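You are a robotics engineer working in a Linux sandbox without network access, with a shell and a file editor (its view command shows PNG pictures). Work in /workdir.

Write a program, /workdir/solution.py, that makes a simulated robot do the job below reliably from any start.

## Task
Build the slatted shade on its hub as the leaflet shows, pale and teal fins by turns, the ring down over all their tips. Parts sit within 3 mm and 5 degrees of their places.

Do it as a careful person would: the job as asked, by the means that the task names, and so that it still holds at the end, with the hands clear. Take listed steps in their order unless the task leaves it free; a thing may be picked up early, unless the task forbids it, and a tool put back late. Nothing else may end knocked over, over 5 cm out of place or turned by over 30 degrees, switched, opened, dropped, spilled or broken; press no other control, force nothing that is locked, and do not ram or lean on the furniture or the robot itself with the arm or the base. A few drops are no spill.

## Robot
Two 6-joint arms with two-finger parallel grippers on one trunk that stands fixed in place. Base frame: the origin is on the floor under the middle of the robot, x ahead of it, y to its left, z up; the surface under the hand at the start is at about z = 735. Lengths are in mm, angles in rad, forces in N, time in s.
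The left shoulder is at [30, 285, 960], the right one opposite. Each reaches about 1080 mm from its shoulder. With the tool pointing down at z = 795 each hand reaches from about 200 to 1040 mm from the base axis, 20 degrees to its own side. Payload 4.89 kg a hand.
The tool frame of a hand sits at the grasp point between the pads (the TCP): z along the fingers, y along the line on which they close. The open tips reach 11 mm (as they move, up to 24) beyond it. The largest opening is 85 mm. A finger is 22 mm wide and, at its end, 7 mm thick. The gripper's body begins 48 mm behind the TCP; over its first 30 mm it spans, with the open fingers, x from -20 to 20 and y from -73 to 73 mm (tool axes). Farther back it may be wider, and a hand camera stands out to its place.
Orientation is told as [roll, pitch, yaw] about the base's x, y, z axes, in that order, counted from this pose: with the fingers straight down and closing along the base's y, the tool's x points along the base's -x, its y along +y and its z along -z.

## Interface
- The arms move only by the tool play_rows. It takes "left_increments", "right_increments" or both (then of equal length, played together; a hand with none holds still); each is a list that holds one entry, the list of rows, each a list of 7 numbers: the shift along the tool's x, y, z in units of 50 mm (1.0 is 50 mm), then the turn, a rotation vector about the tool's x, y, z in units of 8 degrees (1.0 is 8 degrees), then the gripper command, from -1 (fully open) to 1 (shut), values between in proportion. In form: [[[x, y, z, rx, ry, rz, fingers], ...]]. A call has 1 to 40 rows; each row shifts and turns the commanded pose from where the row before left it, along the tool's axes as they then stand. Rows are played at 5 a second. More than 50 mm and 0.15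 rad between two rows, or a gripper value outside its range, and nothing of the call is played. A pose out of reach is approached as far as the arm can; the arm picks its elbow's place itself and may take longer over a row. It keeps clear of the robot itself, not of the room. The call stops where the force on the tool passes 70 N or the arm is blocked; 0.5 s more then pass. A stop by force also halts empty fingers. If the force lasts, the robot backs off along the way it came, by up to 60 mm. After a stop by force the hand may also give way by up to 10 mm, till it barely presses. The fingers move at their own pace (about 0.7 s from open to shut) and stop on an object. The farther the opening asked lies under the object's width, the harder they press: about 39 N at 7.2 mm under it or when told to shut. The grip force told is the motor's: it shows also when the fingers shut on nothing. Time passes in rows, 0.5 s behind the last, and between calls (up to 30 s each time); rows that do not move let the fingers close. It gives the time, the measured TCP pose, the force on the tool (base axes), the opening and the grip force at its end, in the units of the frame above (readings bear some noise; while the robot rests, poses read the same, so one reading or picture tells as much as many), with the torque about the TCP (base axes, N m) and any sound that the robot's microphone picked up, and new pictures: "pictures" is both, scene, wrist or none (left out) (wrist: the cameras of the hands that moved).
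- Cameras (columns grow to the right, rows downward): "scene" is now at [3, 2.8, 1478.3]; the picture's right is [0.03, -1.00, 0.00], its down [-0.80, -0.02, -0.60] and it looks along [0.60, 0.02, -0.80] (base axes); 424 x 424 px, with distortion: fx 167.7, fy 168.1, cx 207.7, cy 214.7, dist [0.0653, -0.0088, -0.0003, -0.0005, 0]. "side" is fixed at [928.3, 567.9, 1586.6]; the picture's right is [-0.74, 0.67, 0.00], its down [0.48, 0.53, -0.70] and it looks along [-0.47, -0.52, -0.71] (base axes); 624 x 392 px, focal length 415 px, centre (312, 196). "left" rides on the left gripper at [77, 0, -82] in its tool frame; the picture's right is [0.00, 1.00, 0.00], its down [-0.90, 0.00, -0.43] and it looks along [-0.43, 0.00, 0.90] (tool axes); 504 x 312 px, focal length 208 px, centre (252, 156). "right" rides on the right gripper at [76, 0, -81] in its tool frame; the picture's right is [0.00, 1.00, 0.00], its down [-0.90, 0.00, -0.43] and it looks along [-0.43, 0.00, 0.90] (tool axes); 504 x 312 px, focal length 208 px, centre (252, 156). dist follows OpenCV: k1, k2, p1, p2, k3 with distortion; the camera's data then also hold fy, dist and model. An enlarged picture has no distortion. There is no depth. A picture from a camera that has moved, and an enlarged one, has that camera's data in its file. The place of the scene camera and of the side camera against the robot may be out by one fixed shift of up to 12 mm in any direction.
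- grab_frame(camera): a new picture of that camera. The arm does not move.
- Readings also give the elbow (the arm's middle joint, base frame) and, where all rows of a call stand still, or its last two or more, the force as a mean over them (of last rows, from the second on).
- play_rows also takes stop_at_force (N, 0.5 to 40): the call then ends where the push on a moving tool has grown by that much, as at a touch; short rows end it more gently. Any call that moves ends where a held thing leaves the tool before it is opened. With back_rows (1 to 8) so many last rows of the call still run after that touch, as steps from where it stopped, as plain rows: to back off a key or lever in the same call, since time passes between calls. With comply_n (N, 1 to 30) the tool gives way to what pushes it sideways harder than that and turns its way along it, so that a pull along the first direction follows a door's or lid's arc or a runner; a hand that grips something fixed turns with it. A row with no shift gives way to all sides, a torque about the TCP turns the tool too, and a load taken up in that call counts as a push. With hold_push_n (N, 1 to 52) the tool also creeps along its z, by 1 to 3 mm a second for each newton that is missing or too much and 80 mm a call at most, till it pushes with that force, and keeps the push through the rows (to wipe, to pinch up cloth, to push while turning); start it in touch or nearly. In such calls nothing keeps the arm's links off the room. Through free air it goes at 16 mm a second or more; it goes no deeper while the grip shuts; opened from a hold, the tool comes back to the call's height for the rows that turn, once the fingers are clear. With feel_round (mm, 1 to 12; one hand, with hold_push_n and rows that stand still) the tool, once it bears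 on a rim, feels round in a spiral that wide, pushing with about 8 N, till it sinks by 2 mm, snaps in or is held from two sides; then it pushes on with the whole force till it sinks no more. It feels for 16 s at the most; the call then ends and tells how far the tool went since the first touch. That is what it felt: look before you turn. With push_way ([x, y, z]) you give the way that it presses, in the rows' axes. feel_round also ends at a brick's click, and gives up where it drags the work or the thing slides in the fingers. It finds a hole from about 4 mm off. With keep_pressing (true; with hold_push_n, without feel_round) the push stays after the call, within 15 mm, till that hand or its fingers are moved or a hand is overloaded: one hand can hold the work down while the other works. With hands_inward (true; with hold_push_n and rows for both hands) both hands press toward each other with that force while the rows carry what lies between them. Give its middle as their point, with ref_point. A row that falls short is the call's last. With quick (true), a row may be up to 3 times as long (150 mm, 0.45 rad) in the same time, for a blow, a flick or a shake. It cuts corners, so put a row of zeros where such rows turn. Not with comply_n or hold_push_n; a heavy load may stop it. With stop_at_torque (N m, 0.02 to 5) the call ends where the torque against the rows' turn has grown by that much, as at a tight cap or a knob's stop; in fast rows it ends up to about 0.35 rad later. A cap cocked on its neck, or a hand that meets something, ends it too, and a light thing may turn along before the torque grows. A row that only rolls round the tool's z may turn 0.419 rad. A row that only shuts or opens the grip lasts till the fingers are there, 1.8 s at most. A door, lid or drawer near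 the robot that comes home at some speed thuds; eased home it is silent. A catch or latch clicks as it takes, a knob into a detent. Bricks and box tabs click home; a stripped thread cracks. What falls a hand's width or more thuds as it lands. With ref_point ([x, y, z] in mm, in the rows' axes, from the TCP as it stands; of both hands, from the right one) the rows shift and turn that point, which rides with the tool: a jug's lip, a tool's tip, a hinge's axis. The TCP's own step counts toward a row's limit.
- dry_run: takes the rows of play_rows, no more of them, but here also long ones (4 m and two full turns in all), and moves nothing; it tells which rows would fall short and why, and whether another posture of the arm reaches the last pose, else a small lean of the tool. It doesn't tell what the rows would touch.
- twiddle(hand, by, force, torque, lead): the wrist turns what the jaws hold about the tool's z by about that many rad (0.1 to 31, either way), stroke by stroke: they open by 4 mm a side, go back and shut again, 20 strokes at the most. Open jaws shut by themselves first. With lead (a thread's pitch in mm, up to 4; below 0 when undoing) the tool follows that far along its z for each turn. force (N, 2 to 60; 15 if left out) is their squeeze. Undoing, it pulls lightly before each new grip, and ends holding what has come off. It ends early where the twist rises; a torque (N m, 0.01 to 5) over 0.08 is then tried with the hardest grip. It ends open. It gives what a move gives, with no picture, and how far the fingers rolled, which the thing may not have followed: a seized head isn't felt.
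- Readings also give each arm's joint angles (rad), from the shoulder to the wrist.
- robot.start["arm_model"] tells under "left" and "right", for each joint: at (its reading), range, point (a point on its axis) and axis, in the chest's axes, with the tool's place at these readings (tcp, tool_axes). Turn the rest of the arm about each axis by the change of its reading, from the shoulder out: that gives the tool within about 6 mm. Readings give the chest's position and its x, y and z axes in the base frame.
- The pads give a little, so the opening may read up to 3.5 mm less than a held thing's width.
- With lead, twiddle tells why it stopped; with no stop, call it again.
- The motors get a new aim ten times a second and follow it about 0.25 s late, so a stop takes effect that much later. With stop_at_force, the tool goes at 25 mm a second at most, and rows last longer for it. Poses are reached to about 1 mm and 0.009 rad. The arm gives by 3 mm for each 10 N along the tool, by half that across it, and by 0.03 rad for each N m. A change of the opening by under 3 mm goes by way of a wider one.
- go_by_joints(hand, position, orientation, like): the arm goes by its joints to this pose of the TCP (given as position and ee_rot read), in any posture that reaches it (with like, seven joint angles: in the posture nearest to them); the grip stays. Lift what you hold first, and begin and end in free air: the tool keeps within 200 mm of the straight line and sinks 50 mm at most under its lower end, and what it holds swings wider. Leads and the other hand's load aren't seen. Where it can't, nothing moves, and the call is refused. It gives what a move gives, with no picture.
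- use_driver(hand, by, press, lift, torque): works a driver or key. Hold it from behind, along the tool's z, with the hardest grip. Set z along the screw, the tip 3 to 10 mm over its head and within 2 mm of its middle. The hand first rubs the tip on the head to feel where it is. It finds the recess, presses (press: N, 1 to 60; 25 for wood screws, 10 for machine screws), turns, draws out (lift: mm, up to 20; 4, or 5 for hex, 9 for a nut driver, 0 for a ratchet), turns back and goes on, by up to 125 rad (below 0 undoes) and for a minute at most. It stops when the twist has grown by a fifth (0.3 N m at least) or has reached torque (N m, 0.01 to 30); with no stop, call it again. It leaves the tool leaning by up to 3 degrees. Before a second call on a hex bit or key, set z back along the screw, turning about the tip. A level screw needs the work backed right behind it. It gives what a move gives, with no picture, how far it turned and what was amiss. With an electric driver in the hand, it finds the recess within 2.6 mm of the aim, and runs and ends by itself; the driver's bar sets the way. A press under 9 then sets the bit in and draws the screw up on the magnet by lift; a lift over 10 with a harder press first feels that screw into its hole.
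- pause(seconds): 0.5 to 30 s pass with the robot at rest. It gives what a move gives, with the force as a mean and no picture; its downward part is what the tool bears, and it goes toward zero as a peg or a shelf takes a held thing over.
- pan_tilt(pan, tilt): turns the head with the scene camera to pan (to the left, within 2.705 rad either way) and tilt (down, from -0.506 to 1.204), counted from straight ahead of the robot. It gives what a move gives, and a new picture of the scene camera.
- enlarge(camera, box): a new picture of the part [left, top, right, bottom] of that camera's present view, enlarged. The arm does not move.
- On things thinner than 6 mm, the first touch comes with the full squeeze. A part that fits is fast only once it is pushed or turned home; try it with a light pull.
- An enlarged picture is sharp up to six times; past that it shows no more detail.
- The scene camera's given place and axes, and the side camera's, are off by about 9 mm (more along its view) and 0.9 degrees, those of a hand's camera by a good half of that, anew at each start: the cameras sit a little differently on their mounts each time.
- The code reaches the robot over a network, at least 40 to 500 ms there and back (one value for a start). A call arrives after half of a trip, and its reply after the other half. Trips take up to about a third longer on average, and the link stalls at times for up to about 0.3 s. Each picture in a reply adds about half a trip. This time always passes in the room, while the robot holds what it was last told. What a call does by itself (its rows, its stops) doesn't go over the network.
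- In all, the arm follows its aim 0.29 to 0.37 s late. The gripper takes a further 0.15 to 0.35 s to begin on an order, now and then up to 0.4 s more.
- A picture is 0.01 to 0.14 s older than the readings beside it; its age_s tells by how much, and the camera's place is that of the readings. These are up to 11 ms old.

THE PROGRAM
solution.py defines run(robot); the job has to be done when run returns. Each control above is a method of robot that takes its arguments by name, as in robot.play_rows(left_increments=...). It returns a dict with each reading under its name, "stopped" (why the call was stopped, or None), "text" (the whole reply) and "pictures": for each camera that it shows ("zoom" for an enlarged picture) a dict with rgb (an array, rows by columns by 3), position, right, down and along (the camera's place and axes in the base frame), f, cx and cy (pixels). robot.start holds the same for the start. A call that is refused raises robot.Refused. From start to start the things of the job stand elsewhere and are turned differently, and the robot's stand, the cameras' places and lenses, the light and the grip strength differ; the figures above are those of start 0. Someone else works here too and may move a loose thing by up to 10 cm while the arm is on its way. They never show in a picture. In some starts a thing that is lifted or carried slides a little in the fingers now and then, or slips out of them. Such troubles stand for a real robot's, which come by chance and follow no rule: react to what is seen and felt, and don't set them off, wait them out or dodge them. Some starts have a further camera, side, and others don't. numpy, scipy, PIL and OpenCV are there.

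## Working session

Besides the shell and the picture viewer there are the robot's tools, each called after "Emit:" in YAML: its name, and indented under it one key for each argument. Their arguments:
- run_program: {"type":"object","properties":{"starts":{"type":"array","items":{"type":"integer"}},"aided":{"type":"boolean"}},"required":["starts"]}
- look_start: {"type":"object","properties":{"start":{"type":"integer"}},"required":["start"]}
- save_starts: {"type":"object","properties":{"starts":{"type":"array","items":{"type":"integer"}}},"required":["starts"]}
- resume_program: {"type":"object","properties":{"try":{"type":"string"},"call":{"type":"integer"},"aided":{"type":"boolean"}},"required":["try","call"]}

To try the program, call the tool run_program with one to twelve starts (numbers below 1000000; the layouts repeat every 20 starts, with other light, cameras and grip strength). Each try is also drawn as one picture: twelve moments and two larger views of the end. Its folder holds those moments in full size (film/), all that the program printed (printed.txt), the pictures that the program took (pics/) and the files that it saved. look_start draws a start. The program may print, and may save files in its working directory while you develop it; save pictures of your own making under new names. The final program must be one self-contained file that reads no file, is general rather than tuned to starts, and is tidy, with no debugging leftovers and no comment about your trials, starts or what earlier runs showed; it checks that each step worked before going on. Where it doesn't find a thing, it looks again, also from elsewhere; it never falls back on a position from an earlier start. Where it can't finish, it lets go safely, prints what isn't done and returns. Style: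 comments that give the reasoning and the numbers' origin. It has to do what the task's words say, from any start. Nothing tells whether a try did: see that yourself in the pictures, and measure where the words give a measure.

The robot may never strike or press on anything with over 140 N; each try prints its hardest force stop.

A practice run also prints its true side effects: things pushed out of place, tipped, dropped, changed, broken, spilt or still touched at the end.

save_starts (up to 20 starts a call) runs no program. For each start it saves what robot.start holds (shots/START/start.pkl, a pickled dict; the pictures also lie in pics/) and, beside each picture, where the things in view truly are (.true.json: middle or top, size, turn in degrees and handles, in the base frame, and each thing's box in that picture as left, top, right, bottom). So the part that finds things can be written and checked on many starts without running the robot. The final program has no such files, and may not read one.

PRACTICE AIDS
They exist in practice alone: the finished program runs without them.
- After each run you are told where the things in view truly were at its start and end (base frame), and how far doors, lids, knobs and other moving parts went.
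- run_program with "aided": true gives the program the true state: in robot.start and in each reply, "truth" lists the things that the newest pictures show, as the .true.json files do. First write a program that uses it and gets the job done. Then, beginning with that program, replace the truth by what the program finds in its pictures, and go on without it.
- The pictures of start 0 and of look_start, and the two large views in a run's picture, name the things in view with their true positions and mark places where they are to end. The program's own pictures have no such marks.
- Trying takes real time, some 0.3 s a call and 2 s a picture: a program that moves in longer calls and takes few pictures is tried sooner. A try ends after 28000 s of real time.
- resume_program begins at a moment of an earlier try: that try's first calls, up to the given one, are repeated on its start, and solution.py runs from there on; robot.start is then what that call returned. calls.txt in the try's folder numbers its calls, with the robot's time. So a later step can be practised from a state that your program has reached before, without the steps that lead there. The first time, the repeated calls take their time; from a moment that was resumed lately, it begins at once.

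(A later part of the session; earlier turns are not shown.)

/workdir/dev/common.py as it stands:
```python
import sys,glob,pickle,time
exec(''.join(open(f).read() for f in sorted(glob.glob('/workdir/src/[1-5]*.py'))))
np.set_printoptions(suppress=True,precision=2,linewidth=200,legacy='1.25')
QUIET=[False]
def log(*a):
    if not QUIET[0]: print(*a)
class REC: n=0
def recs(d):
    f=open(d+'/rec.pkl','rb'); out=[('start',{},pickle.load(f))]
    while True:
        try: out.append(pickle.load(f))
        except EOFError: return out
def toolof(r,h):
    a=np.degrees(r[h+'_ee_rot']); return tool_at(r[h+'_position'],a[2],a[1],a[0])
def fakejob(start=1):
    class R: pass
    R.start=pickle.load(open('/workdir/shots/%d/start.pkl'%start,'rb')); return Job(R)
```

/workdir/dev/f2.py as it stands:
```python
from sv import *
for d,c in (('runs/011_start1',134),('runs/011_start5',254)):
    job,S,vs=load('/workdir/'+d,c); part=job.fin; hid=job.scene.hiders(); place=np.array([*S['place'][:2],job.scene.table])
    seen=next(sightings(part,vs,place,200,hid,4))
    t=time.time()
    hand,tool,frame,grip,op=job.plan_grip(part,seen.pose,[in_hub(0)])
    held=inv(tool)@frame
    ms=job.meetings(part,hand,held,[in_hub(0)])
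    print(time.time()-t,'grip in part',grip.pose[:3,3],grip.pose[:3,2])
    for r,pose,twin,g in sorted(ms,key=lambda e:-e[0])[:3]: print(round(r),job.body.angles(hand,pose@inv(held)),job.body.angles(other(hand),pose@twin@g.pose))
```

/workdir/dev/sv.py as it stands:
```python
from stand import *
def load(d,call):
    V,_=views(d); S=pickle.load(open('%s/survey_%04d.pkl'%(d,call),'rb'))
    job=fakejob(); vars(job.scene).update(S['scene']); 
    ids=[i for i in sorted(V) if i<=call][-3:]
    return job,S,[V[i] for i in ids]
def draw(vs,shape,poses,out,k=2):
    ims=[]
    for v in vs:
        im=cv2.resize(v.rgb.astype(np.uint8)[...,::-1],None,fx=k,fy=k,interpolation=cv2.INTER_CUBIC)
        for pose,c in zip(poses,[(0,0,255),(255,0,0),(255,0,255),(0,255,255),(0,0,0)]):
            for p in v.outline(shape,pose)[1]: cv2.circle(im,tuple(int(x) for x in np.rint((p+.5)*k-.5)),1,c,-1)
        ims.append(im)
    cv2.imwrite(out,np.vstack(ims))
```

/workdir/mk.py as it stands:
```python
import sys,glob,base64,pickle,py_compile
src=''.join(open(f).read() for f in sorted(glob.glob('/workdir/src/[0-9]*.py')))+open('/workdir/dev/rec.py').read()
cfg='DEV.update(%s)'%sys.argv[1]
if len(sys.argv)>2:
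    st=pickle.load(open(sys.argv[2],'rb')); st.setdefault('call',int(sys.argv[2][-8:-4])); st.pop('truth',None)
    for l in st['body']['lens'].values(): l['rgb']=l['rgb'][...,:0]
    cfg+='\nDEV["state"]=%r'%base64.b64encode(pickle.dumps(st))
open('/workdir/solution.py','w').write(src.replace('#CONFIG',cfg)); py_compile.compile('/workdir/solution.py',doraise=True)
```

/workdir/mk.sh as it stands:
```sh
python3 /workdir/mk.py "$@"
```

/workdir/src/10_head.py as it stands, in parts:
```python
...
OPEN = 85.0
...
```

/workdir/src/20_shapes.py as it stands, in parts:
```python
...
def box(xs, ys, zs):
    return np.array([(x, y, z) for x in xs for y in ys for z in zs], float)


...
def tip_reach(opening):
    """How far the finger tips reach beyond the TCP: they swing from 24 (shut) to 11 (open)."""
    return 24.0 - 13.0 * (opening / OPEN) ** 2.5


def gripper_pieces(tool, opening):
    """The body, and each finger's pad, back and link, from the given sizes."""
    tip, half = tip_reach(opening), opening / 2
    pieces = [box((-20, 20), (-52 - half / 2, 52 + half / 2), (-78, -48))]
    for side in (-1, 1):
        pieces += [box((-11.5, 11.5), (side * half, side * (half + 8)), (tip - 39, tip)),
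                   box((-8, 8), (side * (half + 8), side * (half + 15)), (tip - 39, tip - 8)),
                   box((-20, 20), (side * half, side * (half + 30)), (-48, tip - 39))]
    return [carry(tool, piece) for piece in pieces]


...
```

```bash
cd /workdir && sed -n 113,118p runs/011_start1/calls.txt | cut -c1-200; python3 - <<'E'
exec(open('/workdir/dev/common.py').read())
S=pickle.load(open('/workdir/runs/011_start1/survey_0134.pkl','rb')); S['call']=134
pickle.dump({k:S[k] for k in ('scene','undone','body','call')},open('/workdir/runs/011_start1/state_0134.pkl','wb'))
E
sh mk.sh "do='JOB.put(JOB.fin,[in_hub(0)],lambda: JOB.take_loose(JOB.fin,JOB.scene.seek(JOB.fin,(614,334)),[in_hub(0)]))'" runs/011_start1/state_0134.pkl; ls -la solution.py
```

```text
113 282.0 s play_rows
114 285.5 s play_rows
115 285.9 s enlarge
116 292.4 s play_rows
117 292.9 s enlarge
118 297.2 s play_rows
-rw-r--r-- 1 agent agent 79119 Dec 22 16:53 solution.py
```

Emit:
resume_program:
  try: "011_start1"
  call: 133
  aided: true

```text
start 1: the program ran to its end; ended at 544 s after 63 calls; force stops 0; side effects: none; picture: runs/012_start1/film.png
truly, at the start (base frame, mm): slotted oak hub middle [580.0, 30.0, 750.0], turned -121.0 degrees; pale fin middle [563.0, 401.0, 821.0], turned 0.0 degrees; teal fin middle [563.0, 337.0, 821.0], turned 0.0 degrees; pale fin middle [563.0, 209.0, 821.0], turned 0.0 degrees; teal fin middle [563.0, 273.0, 821.0], turned 0.0 degrees; pale fin middle [563.0, -287.0, 821.0], turned 0.0 degrees; teal fin middle [563.0, -159.0, 821.0], turned 0.0 degrees; pale fin middle [563.0, -223.0, 821.0], turned 0.0 degrees; teal fin middle [563.0, -351.0, 821.0], turned 0.0 degrees; linen liner middle [806.0, 256.0, 792.0],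 turned 104.0 degrees; slotted oak ring middle [696.0, -255.0, 760.0], turned -90.0 degrees; ring board middle [636.0, -255.0, 747.0], turned -90.0 degrees; liner board middle [636.0, 305.0, 747.0], turned -90.0 degrees
truly, at the end (base frame, mm): slotted oak hub middle [580.0, 30.0, 750.0], turned -121.0 degrees; pale fin middle [645.0, 46.0, 819.0], turned 14.0 degrees; teal fin middle [563.0, 333.0, 821.0], turned 0.0 degrees; pale fin middle [515.0, 14.0, 819.0], turned -166.0 degrees; teal fin middle [563.0, 273.0, 821.0], turned 0.0 degrees; pale fin middle [563.0, -287.0, 821.0], turned 0.0 degrees; teal fin middle [563.0, -159.0, 821.0], turned 0.0 degrees; pale fin middle [563.0, -223.0, 821.0], turned 0.0 degrees; teal fin middle [563.0, -351.0, 821.0], turned 0.0 degrees; linen liner middle [581.0, 30.0, 809.0], turned 100.0 degrees; slotted oak ring middle [696.0, -255.0, 760.0], turned -90.0 degrees; liner board middle [636.0, 305.0, 747.0], turned -90.0 degrees; slatted shade leaflet middle [1000.0, 109.0, 868.0], turned -90.0 degrees; ring board middle [636.0, -255.0, 747.0], turned -90.0 degrees
```

```bash
cd /workdir && cat runs/012_start1/log.txt
```

```text
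wide fin [614.   334.   734.12] call 141
      truth [('pale fin', [549.0, 401.0, 773.0], -176.0, 91)]
   sighting [552. 401. 776.] 91 0.64 0.22
examine fin [552.38 400.88 776.34] call 147
      truth [('pale fin', [549.0, 401.0, 773.0], -176.0, 91)]
   seen [552.22 400.85 775.77] 91 0.9 0.4
options 37
plan left [549.63 400.82 796.25] [ 0.02 -4.16  0.41] final False w 5.8 21.8 room 13.36009772376508 50.208209544492625
   stands Fin 0.42
   at grip [-0.33 -1.42  0.95] False
gripped 6.1 30.8 [ 0.7 -0.5  0.5] t 404.3 call 152
in hand left [-0.13  0.    1.15 -0.    0.17  0.  ] 0.82 w 6.1
meet 50.21110781968591 [-0.   43.49 90.  ] [ -0.   -43.49  90.  ]
   at grip [-0.85  0.08 -2.31] False
gripped 6.1 30.6 [0.1 0.2 0.2] t 448.6 call 165
in hand right [-1.71  0.   -1.88 -0.   -0.17 -0.  ] 0.98 w 6.1
hub right [580.5   29.89 756.12] 14.06 0.99
LOWER early [-1.5  -0.09 18.17]
in hand right [-0.08  0.    4.08  0.    0.71 -0.  ] 0.93 w 6.1
hub right [579.79  29.77 756.12] 14.0 1.0
  down [ 0.03 -0.27  0.99] 0.14 F [0.1 0.  1.3] t 535.5
   stands Fin 0.33
real time 262.7752013206482 cpu 22.663944077
```

View /workdir/runs/012_start1/film.png

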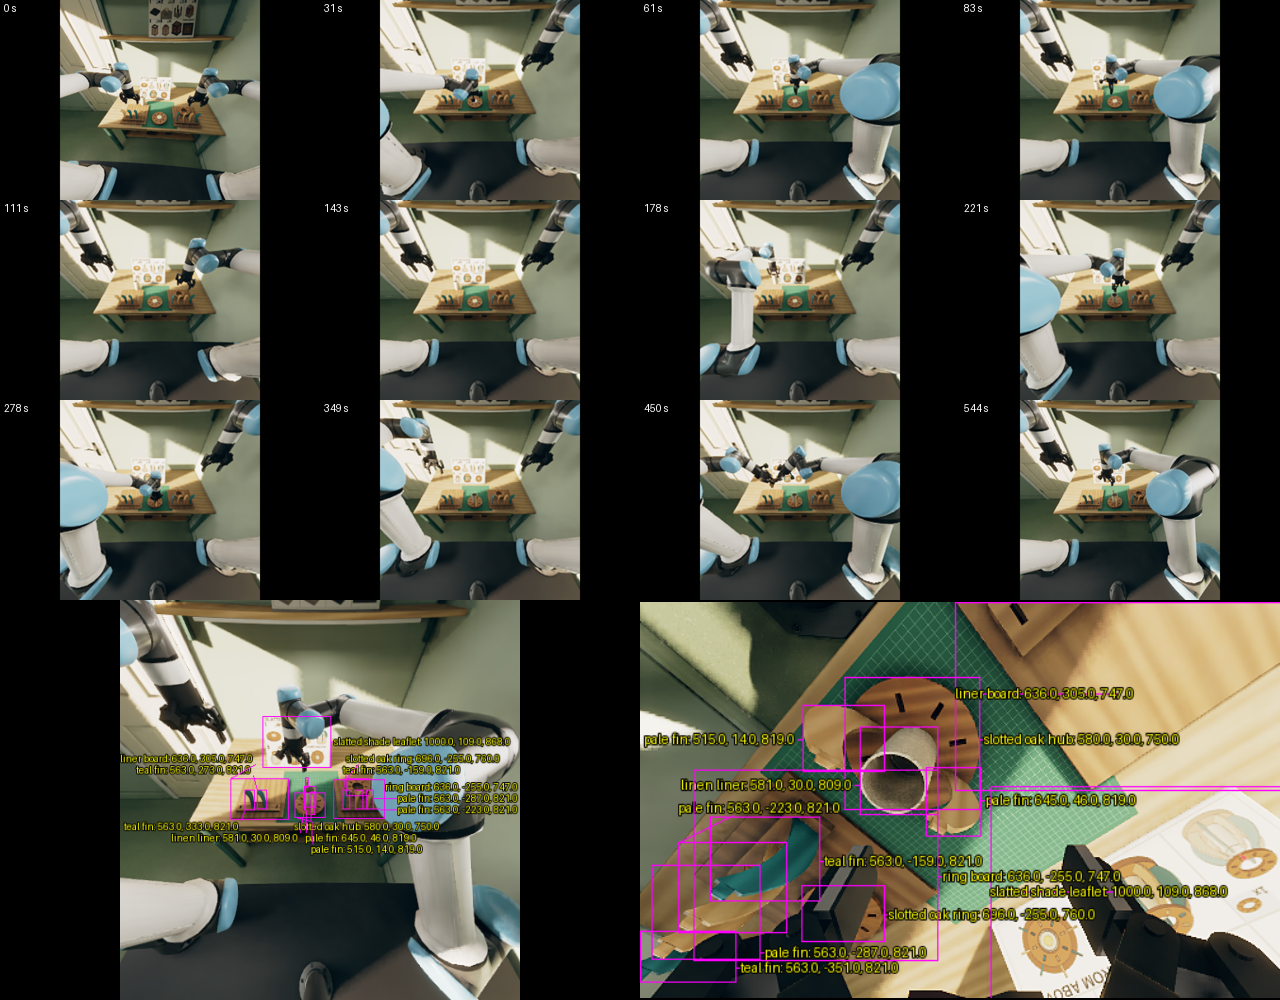

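```bash
cd /workdir && python3 - <<'E'
p='/workdir/src/20_shapes.py'; s=open(p).read()
s=s.replace('''    tip, half = tip_reach(opening), opening / 2
    pieces = [box((-20, 20), (-52 - half / 2, 52 + half / 2), (-78, -48))]''','''    tip, half, knuckles = tip_reach(opening), opening / 2, 64 + 9 * opening / OPEN
    pieces = [box((-20, 20), (-knuckles, knuckles), (-90, -48))]''')
open(p,'w').write(s)
E
cd dev; python3 f2.py; cd ..; sh mk.sh "drop=0.55,skip=True,late=50"
```

```text
   sighting [552. 401. 776.] 91 0.65 0.22
options 5
plan left [586.68 401.18 791.61] [ 0.39 34.73  0.72] final False w 5.8 21.8 room 7.158368486142081 49.41070947988887
0.16210126876831055 grip in part [28.14  0.   22.68] [-0.81  0.    0.59]
49 [ 0.   63.11 90.  ] [  0.   -63.11  90.  ]
46 [ 0.   63.11 65.  ] [ -0.   -63.11  65.  ]
42 [  0.    63.11 115.  ] [  0.   -63.11 115.  ]
   sighting [ 849. -201.  764.] 91 0.57 0.23
options 22
plan right [ 849.83 -201.19  767.59] [ 0.18 -1.87 -9.58] final False w 5.8 21.8 room 8.520796189529847 29.93526200711076
0.18902254104614258 grip in part [10.09  0.   58.92] [1.   0.   0.05]
30 [  0.   -46.43  90.  ] [ 0.   46.43 90.  ]
25 [  0.   -46.43  65.  ] [ 0.   46.43 65.  ]
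25 [  0.   -46.43 115.  ] [  0.    46.43 115.  ]
```

Emit:
run_program:
  starts: [0,6,10,12,14,19]
  aided: true

```text
start 0: the program ran to its end; ended at 2560 s after 604 calls; force stops 0; side effects: none; picture: runs/013_start0/film.png
truly, at the start (base frame, mm): slotted oak hub middle [493.0, 23.0, 750.0], turned -10.0 degrees; pale fin middle [463.0, 401.0, 821.0], turned 0.0 degrees; teal fin middle [463.0, 337.0, 821.0], turned 0.0 degrees; pale fin middle [463.0, 209.0, 821.0], turned 0.0 degrees; teal fin middle [463.0, 273.0, 821.0], turned 0.0 degrees; pale fin middle [457.0, -289.0, 821.0], turned -3.0 degrees; teal fin middle [463.0, -161.0, 821.0], turned -3.0 degrees; pale fin middle [460.0, -225.0, 821.0], turned -3.0 degrees; teal fin middle [454.0, -353.0, 821.0], turned -3.0 degrees; linen liner middle [620.0, 417.0, 796.0], turned 163.0 degrees; slotted oak ring middle [591.0, -263.0, 760.0], turned -93.0 degrees; liner board middle [536.0, 305.0, 747.0], turned -90.0 degrees; ring board middle [531.0, -261.0, 747.0], turned -93.0 degrees; slatted shade leaflet middle [884.0, 11.0, 868.0], turned -85.0 degrees
truly, at the end (base frame, mm): slotted oak hub middle [493.0, 23.0, 750.0], turned -10.0 degrees; pale fin middle [548.0, 61.0, 819.0], turned 35.0 degrees; teal fin middle [582.0, 118.0, 738.0], turned -104.0 degrees; pale fin middle [438.0, -15.0, 819.0], turned -145.0 degrees; teal fin middle [505.0, 89.0, 819.0], turned 80.0 degrees; pale fin middle [591.0, -48.0, 765.0], turned -142.0 degrees; teal fin middle [559.0, 11.0, 819.0], turned -10.0 degrees; pale fin middle [531.0, -32.0, 819.0], turned -55.0 degrees; teal fin middle [565.0, -79.0, 765.0], turned -141.0 degrees; linen liner middle [493.0, 23.0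, 809.0], turned 161.0 degrees; slotted oak ring middle [494.0, 23.0, 886.0], turned -101.0 degrees; liner board middle [536.0, 305.0, 747.0], turned -90.0 degrees; ring board middle [531.0, -261.0, 747.0], turned -93.0 degrees

start 6: the program ran to its end; ended at 4263 s after 828 calls; force stops 0; side effects: sl fin2 on the floor; sl fin7 on the floor; picture: runs/013_start6/film.png
truly, at the start (base frame, mm): slotted oak hub middle [579.0, 34.0, 750.0], turned -82.0 degrees; pale fin middle [563.0, 401.0, 821.0], turned 0.0 degrees; teal fin middle [563.0, 337.0, 821.0], turned 0.0 degrees; pale fin middle [563.0, 209.0, 821.0], turned 0.0 degrees; teal fin middle [563.0, 273.0, 821.0], turned 0.0 degrees; pale fin middle [565.0, -292.0, 821.0], turned 0.0 degrees; teal fin middle [566.0, -164.0, 821.0], turned 0.0 degrees; pale fin middle [566.0, -228.0, 821.0], turned 0.0 degrees; teal fin middle [565.0, -356.0, 821.0], turned 0.0 degrees; linen liner middle [771.0, 294.0, 796.0], turned -102.0 degrees; slotted oak ring middle [698.0, -260.0, 760.0], turned -90.0 degrees; liner board middle [636.0, 305.0, 747.0], turned -90.0 degrees; ring board middle [638.0, -260.0, 747.0], turned -90.0 degrees
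truly, at the end (base frame, mm): slotted oak hub middle [579.0, 34.0, 750.0], turned -82.0 degrees; pale fin middle [645.0, 44.0, 819.0], turned 9.0 degrees; teal fin middle [619.0, 88.0, 819.0], turned 54.0 degrees; pale fin middle [260.0, -46.0, 30.0], turned 56.0 degrees; teal fin middle [539.0, -20.0, 819.0], turned -127.0 degrees; pale fin middle [574.0, 147.0, 779.0], turned -103.0 degrees; teal fin middle [831.0, -115.0, 743.0], turned -96.0 degrees; pale fin middle [588.0, -33.0, 819.0], turned -81.0 degrees; teal fin middle [-65.0, 258.0, 3.0], turned -91.0 degrees; linen liner middle [579.0, 34.0, 809.0], turned -108.0 degrees; slotted oak ring middle [598.0, -203.0, 763.0], turned -67.0 degrees

start 10: the program ran to its end; ended at 1680 s after 484 calls; force stops 0; side effects: none; picture: runs/013_start10/film.png
truly, at the start (base frame, mm): slotted oak hub middle [605.0, 8.0, 750.0], turned -8.0 degrees; pale fin middle [563.0, 401.0, 821.0], turned 0.0 degrees; teal fin middle [563.0, 337.0, 821.0], turned 0.0 degrees; pale fin middle [563.0, 209.0, 821.0], turned 0.0 degrees; teal fin middle [563.0, 273.0, 821.0], turned 0.0 degrees; pale fin middle [563.0, -290.0, 821.0], turned 1.0 degrees; teal fin middle [561.0, -162.0, 821.0], turned 1.0 degrees; pale fin middle [562.0, -226.0, 821.0], turned 1.0 degrees; teal fin middle [564.0, -354.0, 821.0], turned 1.0 degrees; linen liner middle [686.0, 263.0, 796.0], turned -61.0 degrees; slotted oak ring middle [695.0, -256.0, 760.0], turned -89.0 degrees; ring board middle [635.0, -257.0, 747.0], turned -89.0 degrees; liner board middle [636.0, 305.0, 747.0], turned -90.0 degrees
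truly, at the end (base frame, mm): slotted oak hub middle [605.0, 8.0, 750.0], turned -8.0 degrees; pale fin middle [659.0, 48.0, 819.0], turned 36.0 degrees; teal fin middle [618.0, -85.0, 743.0], turned -76.0 degrees; pale fin middle [551.0, -32.0, 819.0], turned -143.0 degrees; teal fin middle [671.0, -1.0, 819.0], turned -8.0 degrees; pale fin middle [699.0, -50.0, 738.0], turned -52.0 degrees; teal fin middle [805.0, -23.0, 765.0], turned 177.0 degrees; pale fin middle [645.0, -46.0, 819.0], turned -53.0 degrees; teal fin middle [539.0, 17.0, 819.0], turned 172.0 degrees; linen liner middle [605.0, 8.0, 809.0], turned -55.0 degrees; slotted oak ring middle [606.0, 8.0, 886.0], turned -53.0 degrees

start 12: the program ran to its end; ended at 1251 s after 446 calls; force stops 0; side effects: sl fin4 on the floor; picture: runs/013_start12/film.png
truly, at the start (base frame, mm): slotted oak hub middle [598.0, 50.0, 750.0], turned -96.0 degrees; pale fin middle [563.0, 401.0, 821.0], turned 0.0 degrees; teal fin middle [563.0, 337.0, 821.0], turned 0.0 degrees; pale fin middle [563.0, 209.0, 821.0], turned 0.0 degrees; teal fin middle [563.0, 273.0, 821.0], turned 0.0 degrees; pale fin middle [563.0, -287.0, 821.0], turned 0.0 degrees; teal fin middle [563.0, -159.0, 821.0], turned 0.0 degrees; pale fin middle [563.0, -223.0, 821.0], turned 0.0 degrees; teal fin middle [563.0, -351.0, 821.0], turned 0.0 degrees; linen liner middle [680.0, 242.0, 796.0], turned -135.0 degrees; slotted oak ring middle [696.0, -255.0, 760.0], turned -90.0 degrees; ring board middle [636.0, -255.0, 747.0], turned -90.0 degrees; liner board middle [636.0, 305.0, 747.0], turned -90.0 degrees
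truly, at the end (base frame, mm): slotted oak hub middle [598.0, 50.0, 750.0], turned -96.0 degrees; pale fin middle [650.0, 92.0, 819.0], turned 39.0 degrees; teal fin middle [546.0, -75.0, 754.0], turned -15.0 degrees; pale fin middle [547.0, 8.0, 819.0], turned -141.0 degrees; teal fin middle [605.0, 116.0, 819.0], turned 85.0 degrees; pale fin middle [153.0, -487.0, 3.0], turned -34.0 degrees; teal fin middle [546.0, -149.0, 826.0], turned 2.0 degrees; pale fin middle [641.0, -2.0, 819.0], turned -51.0 degrees; teal fin middle [563.0, -351.0, 821.0], turned 0.0 degrees; linen liner middle [598.0, 49.0, 809.0], turned -142.0 degrees; slotted oak ring middle [640.0, -173.0, 761.0], turned -92.0 degrees

start 14: the program ran to its end; ended at 4295 s after 912 calls; force stops 0; side effects: sl fin2 on the floor; picture: runs/013_start14/film.png
truly, at the start (base frame, mm): slotted oak hub middle [580.0, 28.0, 750.0], turned 12.0 degrees; pale fin middle [563.0, 401.0, 821.0], turned 0.0 degrees; teal fin middle [563.0, 337.0, 821.0], turned 0.0 degrees; pale fin middle [563.0, 209.0, 821.0], turned 0.0 degrees; teal fin middle [563.0, 273.0, 821.0], turned 0.0 degrees; pale fin middle [563.0, -287.0, 821.0], turned 0.0 degrees; teal fin middle [563.0, -159.0, 821.0], turned 0.0 degrees; pale fin middle [563.0, -223.0, 821.0], turned 0.0 degrees; teal fin middle [563.0, -351.0, 821.0], turned 0.0 degrees; linen liner middle [720.0, 231.0, 796.0], turned 165.0 degrees; slotted oak ring middle [696.0, -255.0, 760.0], turned -90.0 degrees; ring board middle [636.0, -255.0, 747.0], turned -90.0 degrees; liner board middle [636.0, 305.0, 747.0], turned -90.0 degrees
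truly, at the end (base frame, mm): slotted oak hub middle [580.0, 28.0, 750.0], turned 12.0 degrees; pale fin middle [646.0, 42.0, 819.0], turned 12.0 degrees; teal fin middle [544.0, -28.0, 819.0], turned -123.0 degrees; pale fin middle [272.0, -199.0, 3.0], turned 77.0 degrees; teal fin middle [617.0, 84.0, 819.0], turned 57.0 degrees; pale fin middle [566.0, 94.0, 819.0], turned 102.0 degrees; teal fin middle [637.0, -9.0, 819.0], turned -33.0 degrees; pale fin middle [594.0, -38.0, 819.0], turned -78.0 degrees; teal fin middle [729.0, -146.0, 774.0], turned -179.0 degrees; linen liner middle [580.0, 28.0, 809.0], turned 166.0 degrees; slotted oak ring middle [581.0, 28.0, 886.0], turned -78.0 degrees

start 19: the program ran to its end; ended at 2322 s after 635 calls; force stops 0; side effects: sl fin6 on the floor; picture: runs/013_start19/film.png
truly, at the start (base frame, mm): slotted oak hub middle [687.0, 19.0, 750.0], turned -93.0 degrees; pale fin middle [663.0, 401.0, 821.0], turned 0.0 degrees; teal fin middle [663.0, 337.0, 821.0], turned 0.0 degrees; pale fin middle [663.0, 209.0, 821.0], turned 0.0 degrees; teal fin middle [663.0, 273.0, 821.0], turned 0.0 degrees; pale fin middle [664.0, -286.0, 821.0], turned 0.0 degrees; teal fin middle [664.0, -158.0, 821.0], turned 0.0 degrees; pale fin middle [664.0, -222.0, 821.0], turned 0.0 degrees; teal fin middle [663.0, -350.0, 821.0], turned 0.0 degrees; linen liner middle [878.0, 251.0, 796.0], turned -88.0 degrees; slotted oak ring middle [797.0, -254.0, 760.0], turned -90.0 degrees; ring board middle [737.0, -254.0, 747.0], turned -90.0 degrees; liner board middle [736.0, 305.0, 747.0], turned -90.0 degrees
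truly, at the end (base frame, mm): slotted oak hub middle [687.0, 19.0, 750.0], turned -93.0 degrees; pale fin middle [636.0, -26.0, 819.0], turned -139.0 degrees; teal fin middle [754.0, 15.0, 819.0], turned -4.0 degrees; pale fin middle [642.0, 69.0, 819.0], turned 132.0 degrees; teal fin middle [690.0, 86.0, 819.0], turned 87.0 degrees; pale fin middle [731.0, -31.0, 819.0], turned -48.0 degrees; teal fin middle [681.0, -96.0, 779.0], turned 85.0 degrees; pale fin middle [116.0, -351.0, 3.0], turned 120.0 degrees; teal fin middle [620.0, 23.0, 819.0], turned 177.0 degrees; linen liner middle [687.0, 20.0, 809.0], turned -87.0 degrees; slotted oak ring middle [687.0, 19.0, 886.0], turned -48.0 degrees
```

```bash
cd /workdir; for s in 0 10; do echo "#### $s"; grep -E "^==|INJECT|SLIPPED|SKIP|truth|sighting|seen|^options|^plan|TAKE|LOWER|Error|MOVED|stopped|^meet|real time" runs/013_start$s/log.txt | cut -c1-210 | awk '!(/truth/ && $0==last){print} /truth/{last=$0}' ; done
```

```text
#### 0
      truth [('slotted oak ring', [591.0, -263.0, 760.0], -93.0, 0)]
   seen [ 591.09 -263.16  759.5 ] 0 1.0 0.54
      truth [('linen liner', [620.0, 417.0, 796.0], 163.0, 0)]
   seen [620.48 416.41 794.73] 1 0.52 0.29
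   sighting [620. 417. 796.] 0 0.59 0.37
   seen [620.09 417.23 796.5 ] 0 0.59 0.37
== liner call 64
options 22
plan left [620.07 417.39 830.78] [-0.27 -0.01  6.12] final True w 59.0 75.0 room 68.62506494841034 77.54450879520785
INJECT drop in row 16 of 35 from [ 490.7   21.6 1023.4]
SLIPPED [493.7  23.1 857.1] t 180.5 call 77
      truth [('linen liner', [493.0, 23.0, 809.0], 161.0, 0)]
   sighting [493.  23. 811.] 0 0.68 0.42
   seen [493.11  23.12 810.21] 0 0.73 0.39
== fin left 0 pale 4 -145 45 call 93
== fin left 3 pale 0 35 57 call 114
LOWER miss
== fin right 1 pale 2 125 48 call 145
INJECT drop in row 3 of 22 from [ 512.5 -145.5 1059.8]
SLIPPED [ 453.8   77.  1038.5] t 393.6 call 160
      truth [('pale fin', [590.0, -48.0, 764.0], -140.0, 103)]
   sighting [421. 265. 776.] 88 0.62 0.19
   seen [429.46 257.88 757.9 ] 106 0.47 0.16
   sighting [426. 244. 785.] 122 0.46 0.18
   seen [426.06 243.61 784.58] 122 0.46 0.18
   sighting [415. 292. 801.] 30 0.39 0.16
   seen [415.19 292.43 800.94] 30 0.39 0.16
   sighting [462. 171. 772.] 87 0.36 0.1
   seen [458.22 168.32 766.75] 89 0.18 0.07
   sighting [429. 200. 770.] 86 0.4 0.16
   seen [429.19 200.35 769.61] 86 0.4 0.16
   sighting [429. 173. 769.] 82 0.36 0.15
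   seen [429.22 173.46 768.77] 82 0.36 0.15
   sighting [ 365. -123.  804.] 8 0.3 0.02
   seen [ 364.85 -119.28  852.32] 21 0.18 0.06
   sighting [367. -81. 757.] 90 0.47 0.25
   seen [367.44 -81.47 757.37] 90 0.47 0.25
   sighting [ 370. -125.  764.] 119 0.4 0.22
   seen [ 369.73 -124.71  764.09] 119 0.4 0.22
   sighting [354. 167. 808.] 135 0.29 0.16
   seen [351.87 170.56 813.79] 143 0.23 0.08
   sighting [366. 108. 758.] 86 0.56 0.25
   seen [366.49 108.05 757.8 ] 86 0.56 0.25
options 76
plan left [366.13 115.9  760.74] [  6.67  -0.12 -89.95] final False w 5.8 21.8 room 1.1187469586492398 50.22193942709429
   seen [373.82 114.53 703.5 ] 135 0.34 0.16
   sighting [411.  59. 749.] 99 0.24 0.11
   seen [411.35  59.18 748.66] 99 0.24 0.11
   sighting [369. 106. 770.] 125 0.36 0.21
   seen [368.81 105.99 770.4 ] 125 0.36 0.21
   sighting [351.  28. 847.] 93 0.31 0.11
   seen [369.9    6.24 741.77] 70 0.51 0.28
   sighting [367.  37. 757.] 100 0.55 0.28
   seen [366.84  37.2  757.21] 100 0.55 0.28
   sighting [399.  75. 815.] 145 0.2 0.05
   seen [399.49  74.74 814.5 ] 145 0.2 0.05
   sighting [181.  87. 814.] 85 0.22 0.09
   seen [176.16  92.02 835.01] 77 0.04 0.0
   sighting [166. 121. 805.] 98 0.44 0.17
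   seen [165.75 121.4  805.19] 98 0.44 0.17
   sighting [165. 153. 815.] 92 0.49 0.19
   seen [165.15 153.32 815.15] 92 0.49 0.19
   sighting [219. 134. 907.] 20 0.4 0.17
   seen [216.84 133.83 908.58] 24 0.07 0.02
   sighting [180.  91. 782.] 92 0.15 0.05
   seen [179.99  90.79 782.14] 92 0.15 0.05
   sighting [168. 157. 834.] 146 0.22 0.13
   seen [167.95 156.71 834.07] 146 0.22 0.13
   sighting [339. 207. 839.] 155 0.35 0.17
   seen [346.08 171.22 781.66] 171 0.34 0.09
   sighting [349. 205. 773.] 75 0.27 0.13
   seen [348.89 204.58 773.26] 75 0.27 0.13
   sighting [353. 155. 850.] 19 0.28 0.11
   seen [353.21 154.66 850.12] 19 0.28 0.11
   sighting [233.  87. 947.] 61 0.47 0.16
   seen [234.62  83.85 940.17] 75 0.06 0.01
   sighting [180.  77. 829.] 115 0.16 0.04
   seen [180.28  77.24 828.74] 115 0.16 0.04
   sighting [188.  44. 802.] 52 0.17 0.06
   seen [188.24  44.27 802.26] 52 0.17 0.06
   sighting [239.  94. 965.] 64 0.45 0.15
   seen [243.61  88.78 946.87] 70 0.07 0.01
   sighting [194.  65. 775.] 62 0.15 0.03
   seen [194.32  64.52 775.48] 62 0.15 0.03
   sighting [192.  60. 830.] 118 0.18 0.05
   seen [191.65  60.13 829.91] 118 0.18 0.05
   seen [ 838.63 -203.4   778.87] 133 0.13 0.05
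   sighting [ 827. -244.  766.] 87 0.23 0.1
   seen [ 827.29 -244.46  766.02] 87 0.23 0.1
   sighting [ 880. -218.  814.] 124 0.32 0.13
   seen [ 879.68 -217.97  813.89] 124 0.32 0.13
   seen [ 834.54 -202.49  776.72] 66 0.11 0.02
   sighting [ 878. -206.  773.] 92 0.23 0.1
   seen [ 878.26 -205.62  772.99] 92 0.23 0.1
   sighting [ 846. -200.  809.] 19 0.31 0.14
   seen [ 845.65 -200.37  809.33] 19 0.31 0.14
   seen [ 898.66 -200.09  799.19] 68 0.11 0.05
   sighting [ 847. -254.  758.] 105 0.25 0.11
   seen [ 846.57 -254.09  758.45] 105 0.25 0.11
   sighting [ 887. -179.  845.] 19 0.32 0.14
   seen [ 886.5  -178.55  845.42] 19 0.32 0.14
   seen [ 861.54 -197.68  715.31] 123 0.14 0.04
   sighting [ 844. -252.  758.] 86 0.22 0.1
   seen [ 843.51 -252.03  758.09] 86 0.22 0.1
   sighting [ 834. -208.  808.] 19 0.34 0.12
   seen [ 833.65 -208.33  808.12] 19 0.34 0.12
   seen [ 928.02 -204.77  777.17] 88 0.23 0.09
   sighting [ 895. -160.  763.] 84 0.28 0.1
   seen [ 894.85 -160.49  763.14] 84 0.28 0.1
   sighting [ 924. -204.  820.] 125 0.29 0.15
   seen [ 923.81 -204.16  820.37] 125 0.29 0.15
SKIP the right hand fell 5 mm short
== fin right 2 pale 6 -55 54 call 300
INJECT drop in row 1 of 9 from [ 462.  -224.7  884. ]
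SLIPPED [ 561.4 -229.7  953. ] t 1359.8 call 310
      truth [('pale fin', [590.0, -48.0, 764.0], -140.0, 103), ('pale fin', [686.0, -174.0, 746.0], -77.0, 97)]
   sighting [ 683. -177.  748.] 98 0.91 0.43
   seen [ 682.64 -176.9   747.38] 97 0.75 0.48
options 4
plan right [ 679.02 -187.36  768.32] [2.01 7.09 9.52] final False w 38.3 54.3 room 0.39999999999997726 50.471113784443524
meet 50.489076726702905 [  3.58 -44.41  84.89] [-44.52  -0.04  -0.04]
== fin left 1 teal 1 80 52 call 364
== fin left 2 teal 5 -100 50 call 387
INJECT drop in row 3 of 11 from [564.9 338.7 954.2]
SLIPPED [ 511.8  193.6 1058.8] t 1598.1 call 396
      truth [('teal fin', [582.0, 118.0, 738.0], -104.0, 90), ('pale fin', [590.0, -48.0, 764.0], -140.0, 103)]
   sighting [579. 117. 739.] 91 0.8 0.28
   seen [578.09 117.02 738.77] 90 0.73 0.36
options 0
SKIP the fin lies where no grip has room
== fin right 0 teal 3 170 43 call 413
INJECT drop in row 4 of 29 from [ 509.9 -145.3 1058.9]
SLIPPED [ 423.9   34.1 1037.2] t 1702.5 call 426
      truth [('teal fin', [582.0, 118.0, 738.0], -104.0, 90), ('pale fin', [591.0, -48.0, 765.0], -142.0, 92), ('teal fin', [565.0, -79.0, 765.0], -141.0, 92)]
   sighting [409. 186. 889.] 91 0.49 0.09
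   seen [427.75 182.6  767.89] 92 0.31 0.06
   sighting [370. 179. 764.] 98 0.36 0.15
   seen [370.11 179.42 764.41] 98 0.36 0.15
   sighting [362. 173. 814.] 108 0.26 0.13
   seen [361.61 172.71 814.46] 108 0.26 0.13
   sighting [409. 146. 888.] 93 0.35 0.09
   seen [417.09 122.17 804.41] 107 0.2 0.03
   sighting [448. 166. 778.] 87 0.3 0.12
   seen [447.73 166.   777.98] 87 0.3 0.12
   sighting [370. 124. 762.] 89 0.67 0.28
   seen [370.44 123.74 761.6 ] 89 0.67 0.28
options 58
plan left [371.61 133.4  781.79] [ -3.26  -5.02 -89.82] final False w 5.8 21.8 room 21.799647102797167 50.09166697858001
   seen [366.96 120.07 759.72] 86 0.53 0.26
   sighting [367. 112. 764.] 90 0.55 0.3
   seen [366.7  112.32 763.55] 90 0.55 0.3
   sighting [367.  83. 762.] 87 0.59 0.29
   seen [366.77  82.54 761.68] 87 0.59 0.29
options 82
plan left [365.24  81.56 782.24] [-4.24  0.33 89.9 ] final False w 5.8 21.8 room 22.94151757066163 50.208209544492625
TAKE failed
   seen [369.23 100.42 736.39] 63 0.35 0.21
   sighting [366.  32. 766.] 107 0.5 0.29
   seen [366.34  31.85 766.3 ] 107 0.5 0.29
   sighting [367.  64. 762.] 99 0.47 0.28
   seen [366.68  63.74 761.88] 99 0.47 0.28
   sighting [183.  69. 819.] 88 0.22 0.1
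   seen [180.99  53.93 824.8 ] 93 0.05 0.0
   sighting [165. 112. 815.] 93 0.46 0.18
   seen [165.47 112.12 815.25] 93 0.46 0.18
   sighting [165. 135. 816.] 95 0.48 0.2
   seen [165.45 135.47 816.23] 95 0.48 0.2
   sighting [238.  73. 959.] 53 0.48 0.15
   seen [242.51  67.89 936.79] 52 0.08 0.02
   sighting [182.  34. 785.] 100 0.18 0.05
   seen [181.61  34.32 785.33] 100 0.18 0.05
   sighting [182.  92. 819.] 149 0.22 0.06
   seen [182.09  92.4  818.53] 149 0.22 0.06
   sighting [237.  85. 961.] 29 0.35 0.11
   seen [241.8   89.63 949.51] 35 0.03 0.0
   sighting [183.  41. 803.] 98 0.17 0.05
   seen [182.56  41.41 802.74] 98 0.17 0.05
   sighting [185. 127. 830.] 34 0.14 0.06
   seen [184.75 127.39 829.69] 34 0.14 0.06
   sighting [200.  16. 835.] 41 0.29 0.08
   seen [196.65  11.65 839.02] 49 0.08 0.02
   sighting [166.  57. 813.] 109 0.43 0.17
   seen [166.27  57.43 812.83] 109 0.43 0.17
   sighting [166.  86. 819.] 83 0.46 0.19
   seen [166.21  86.06 818.97] 83 0.46 0.19
   sighting [445. 192. 830.] 19 0.29 0.07
   seen [442.38 188.55 819.96] 21 0.17 0.04
   sighting [428. 230. 797.] 62 0.43 0.16
   seen [427.93 229.77 797.33] 62 0.43 0.16
   sighting [419. 255. 796.] 152 0.34 0.16
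   seen [419.03 255.08 796.36] 152 0.34 0.16
   seen [ 885.08 -204.26  763.3 ] 89 0.11 0.05
   sighting [ 921. -206.  771.] 87 0.27 0.12
   seen [ 921.39 -206.29  771.05] 87 0.27 0.12
   sighting [ 900. -196.  833.] 21 0.39 0.14
   seen [ 900.29 -195.7   832.68] 21 0.39 0.14
   seen [ 902.98 -207.25  766.53] 110 0.14 0.07
   sighting [ 932. -205.  771.] 82 0.28 0.12
   seen [ 932.03 -205.12  770.71] 82 0.28 0.12
   sighting [ 876. -203.  800.] 18 0.3 0.13
   seen [ 876.32 -202.82  799.53] 18 0.3 0.13
   seen [577.85 117.05 738.77] 90 0.73 0.35
options 0
SKIP the fin lies where no grip has room
== fin right 3 teal 7 -10 59 call 535
== ring call 559
options 26
plan right [ 607.73 -308.98  778.59] [-0.02  0.19 19.88] final True w 34.5 50.5 room 0.39999999999997726 76.8077120560332
INJECT drop in row 0 of 11 from [ 606.9 -309.4  869.1]
SLIPPED [ 514.6 -257.4 1059.3] t 2468.5 call 566
      truth [('slotted oak ring', [592.0, -267.0, 760.0], -93.0, 0)]
   sighting [ 592. -268.  759.] 0 0.93 0.42
   seen [ 592.53 -267.29  759.65] 0 0.99 0.54
options 26
plan right [ 576.11 -221.38  773.25] [-0.04  0.29 19.75] final True w 34.5 50.5 room 7.023602557360732 76.80771205603321
real time 9141.876630783081 cpu 3836.383468003
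#### 10
      truth [('slotted oak ring', [695.0, -256.0, 760.0], -89.0, 0)]
   seen [ 695.07 -255.61  760.06] 0 0.98 0.54
      truth [('linen liner', [686.0, 263.0, 796.0], -61.0, 0)]
   seen [685.64 263.58 796.33] 0 0.59 0.37
== liner call 64
options 23
plan left [685.62 263.55 830.61] [ 0.04 -0.04  0.95] final True w 59.0 75.0 room 26.32554580369242 77.32344457108792
== fin left 0 pale 4 -143 46 call 86
== fin left 3 pale 0 37 56 call 109
== fin right 1 pale 2 127 47 call 132
INJECT drop in row 5 of 13 from [ 663.9 -285.9  953.5]
SLIPPED [ 623.3 -162.8 1058.6] t 317.1 call 143
      truth [('pale fin', [699.0, -50.0, 738.0], -52.0, 90)]
   sighting [698. -54. 742.] 91 0.93 0.41
   seen [697.58 -54.19 739.26] 90 0.74 0.43
options 0
SKIP the fin lies where no grip has room
== fin right 2 pale 6 -53 55 call 161
== fin left 1 teal 1 82 52 call 184
INJECT drop in row 1 of 16 from [ 625.4  179.6 1059.3]
SLIPPED [ 615.    76.2 1038.5] t 477.1 call 199
      truth [('teal fin', [779.0, 83.0, 738.0], 174.0, 90), ('pale fin', [699.0, -50.0, 738.0], -52.0, 90)]
   sighting [698. -54. 739.] 91 0.89 0.28
   seen [697.6  -54.4  739.62] 90 0.73 0.39
options 0
SKIP the fin lies where no grip has room
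== fin left 2 teal 5 -98 50 call 217
INJECT drop in row 9 of 19 from [ 623.6  180.2 1058.7]
SLIPPED [ 596.2  -58.5 1038.6] t 585.1 call 231
      truth [('teal fin', [618.0, -85.0, 743.0], -76.0, 94), ('teal fin', [779.0, 83.0, 738.0], 174.0, 90), ('pale fin', [699.0, -50.0, 738.0], -52.0, 90)]
   sighting [697. -54. 742.] 91 0.7 0.25
   seen [697.84 -53.52 740.65] 92 0.61 0.28
options 0
SKIP the fin lies where no grip has room
== fin right 0 teal 3 172 43 call 251
== fin right 3 teal 7 -8 59 call 275
INJECT drop in row 15 of 34 from [ 671.7   -1.4 1037.3]
SLIPPED [672.2  -2.2 877.1] t 762.8 call 290
      truth [('teal fin', [618.0, -85.0, 743.0], -76.0, 94), ('teal fin', [779.0, 83.0, 738.0], 174.0, 90), ('pale fin', [699.0, -50.0, 738.0], -52.0, 90), ('teal fin', [805.0, -23.0, 765.0], 177.0, 92)]
   sighting [776.  81. 742.] 92 0.84 0.3
   seen [776.4   80.51 738.97] 91 0.81 0.4
options 20
plan left [768.23  83.2  757.91] [ 0.39  0.83 80.87] final False w 37.6 53.6 room 0.39999999999997726 49.91094271078914
meet 49.91743088322937 [  2.83 -44.74 -94.02] [44.81  0.01 -0.01]
== ring call 345
options 20
plan right [ 677.14 -300.91  778.96] [ -0.08   0.16 -21.66] final True w 34.5 50.5 room 0.39999999999997726 76.56866094868533
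INJECT drop in row 0 of 11 from [617.2 -38.1 920.5]
SLIPPED [617.2 -36.8 915.5] t 965.5 call 362
      truth [('slotted oak ring', [606.0, 8.0, 886.0], -53.0, 0)]
   sighting [ 481. -188.  741.] 2 0.13 0.04
   seen [ 477.7  -188.26  740.8 ] 9 0.08 0.02
   sighting [ 507. -229.  769.] 16 0.1 0.04
   seen [ 506.85 -228.55  769.07] 16 0.1 0.04
   sighting [ 527. -134.  784.] 49 0.15 0.07
   seen [ 527.16 -134.45  784.12] 49 0.15 0.07
   sighting [ 596. -169.  760.] 12 0.17 0.03
   seen [ 593.84 -168.51  765.6 ] 17 0.09 0.04
   sighting [ 588. -214.  749.] 3 0.12 0.04
   seen [ 588.32 -214.37  749.1 ] 3 0.12 0.04
   sighting [ 578. -217.  800.] 87 0.37 0.23
   seen [ 577.83 -217.3   799.6 ] 87 0.37 0.23
   sighting [685. -57. 745.] 7 0.19 0.03
   seen [688.07 -55.97 742.58] 9 0.13 0.03
   sighting [711. -56. 748.] 7 0.13 0.04
   seen [710.64 -55.68 747.66] 7 0.13 0.04
   sighting [724. -49. 794.] 74 0.23 0.08
   seen [724.21 -49.2  794.28] 74 0.23 0.08
   sighting [ 535. -111.  752.] 5 0.16 0.03
   seen [ 531.4  -112.06  745.58] 11 0.1 0.03
   sighting [ 527. -117.  748.] 10 0.12 0.03
   seen [ 527.47 -117.47  748.36] 10 0.12 0.03
   sighting [484. -65. 838.] 80 0.19 0.08
   seen [483.78 -65.49 838.05] 80 0.19 0.08
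   sighting [ 746. -223.  804.] 61 0.53 0.26
   seen [ 755.84 -214.52  804.85] 68 0.1 0.03
   sighting [ 779. -214.  755.] 17 0.12 0.03
   seen [ 778.59 -214.07  754.99] 17 0.12 0.03
   sighting [ 698. -246.  804.] 69 0.25 0.12
   seen [ 698.12 -246.3   804.31] 69 0.25 0.12
   sighting [ 742. -201.  811.] 61 0.5 0.23
   seen [ 749.81 -204.99  816.48] 64 0.08 0.02
   sighting [ 750. -231.  745.] 9 0.08 0.02
   seen [ 749.83 -231.31  744.64] 9 0.08 0.02
   sighting [ 698. -243.  808.] 73 0.25 0.12
   seen [ 697.61 -243.26  807.61] 73 0.25 0.12
   sighting [539.  55. 825.] 83 0.26 0.1
   seen [536.95  49.47 831.57] 81 0.13 0.02
   sighting [492.  79. 755.] 6 0.15 0.04
   seen [491.61  79.09 754.64] 6 0.15 0.04
   sighting [495.  75. 823.] 86 0.25 0.11
   seen [494.59  74.6  823.08] 86 0.25 0.11
   sighting [774. -47. 806.] 64 0.23 0.1
   seen [771.45 -44.1  802.68] 65 0.21 0.13
   sighting [772. -27. 817.] 12 0.16 0.05
   seen [772.21 -27.04 816.52] 12 0.16 0.05
   sighting [728. -85. 796.] 60 0.29 0.14
   seen [727.68 -84.52 795.97] 60 0.29 0.14
   seen [877.39 -61.14 755.34] 13 0.05 0.0
   sighting [832. -26. 791.] 9 0.1 0.04
   seen [831.79 -25.5  791.24] 9 0.1 0.04
   sighting [ 909. -102.  794.] 72 0.26 0.13
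   seen [ 908.98 -101.85  793.92] 72 0.26 0.13
   seen [ 877.05 -125.75  741.87] 19 0.06 0.02
   sighting [ 858. -101.  776.] 14 0.11 0.04
   seen [ 858.05 -100.82  776.01] 14 0.11 0.04
   sighting [ 851. -121.  791.] 63 0.16 0.1
   seen [ 850.67 -120.97  791.47] 63 0.16 0.1
   seen [ 779.55 -225.25  758.64] 12 0.11 0.03
   sighting [ 713. -256.  749.] 4 0.09 0.02
   seen [ 713.01 -255.62  749.23] 4 0.09 0.02
   sighting [ 737. -203.  796.] 59 0.15 0.07
   seen [ 736.65 -203.42  795.98] 59 0.15 0.07
   seen [ 709.73 -256.81  756.12] 25 0.07 0.01
   sighting [ 689. -287.  759.] 10 0.07 0.03
   seen [ 689.39 -287.41  758.93] 10 0.07 0.03
   sighting [ 700. -277.  816.] 84 0.21 0.1
   seen [ 700.11 -277.28  816.16] 84 0.21 0.1
   seen [689.41 -57.01 737.08] 9 0.13 0.03
   sighting [707. -52. 752.] 9 0.14 0.04
   seen [706.68 -51.94 752.03] 9 0.14 0.04
   sighting [730. -34. 801.] 85 0.13 0.05
   seen [729.8  -34.18 801.44] 85 0.13 0.05
   seen [ 553.62 -362.11  736.28] 25 0.06 0.01
   sighting [ 592. -349.  760.] 6 0.08 0.03
   seen [ 591.73 -348.71  759.6 ] 6 0.08 0.03
   sighting [ 519. -329.  800.] 86 0.35 0.24
   seen [ 519.34 -329.12  800.37] 86 0.35 0.24
SKIP the ring was not found
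real time 3894.301139831543 cpu 934.740884675
```

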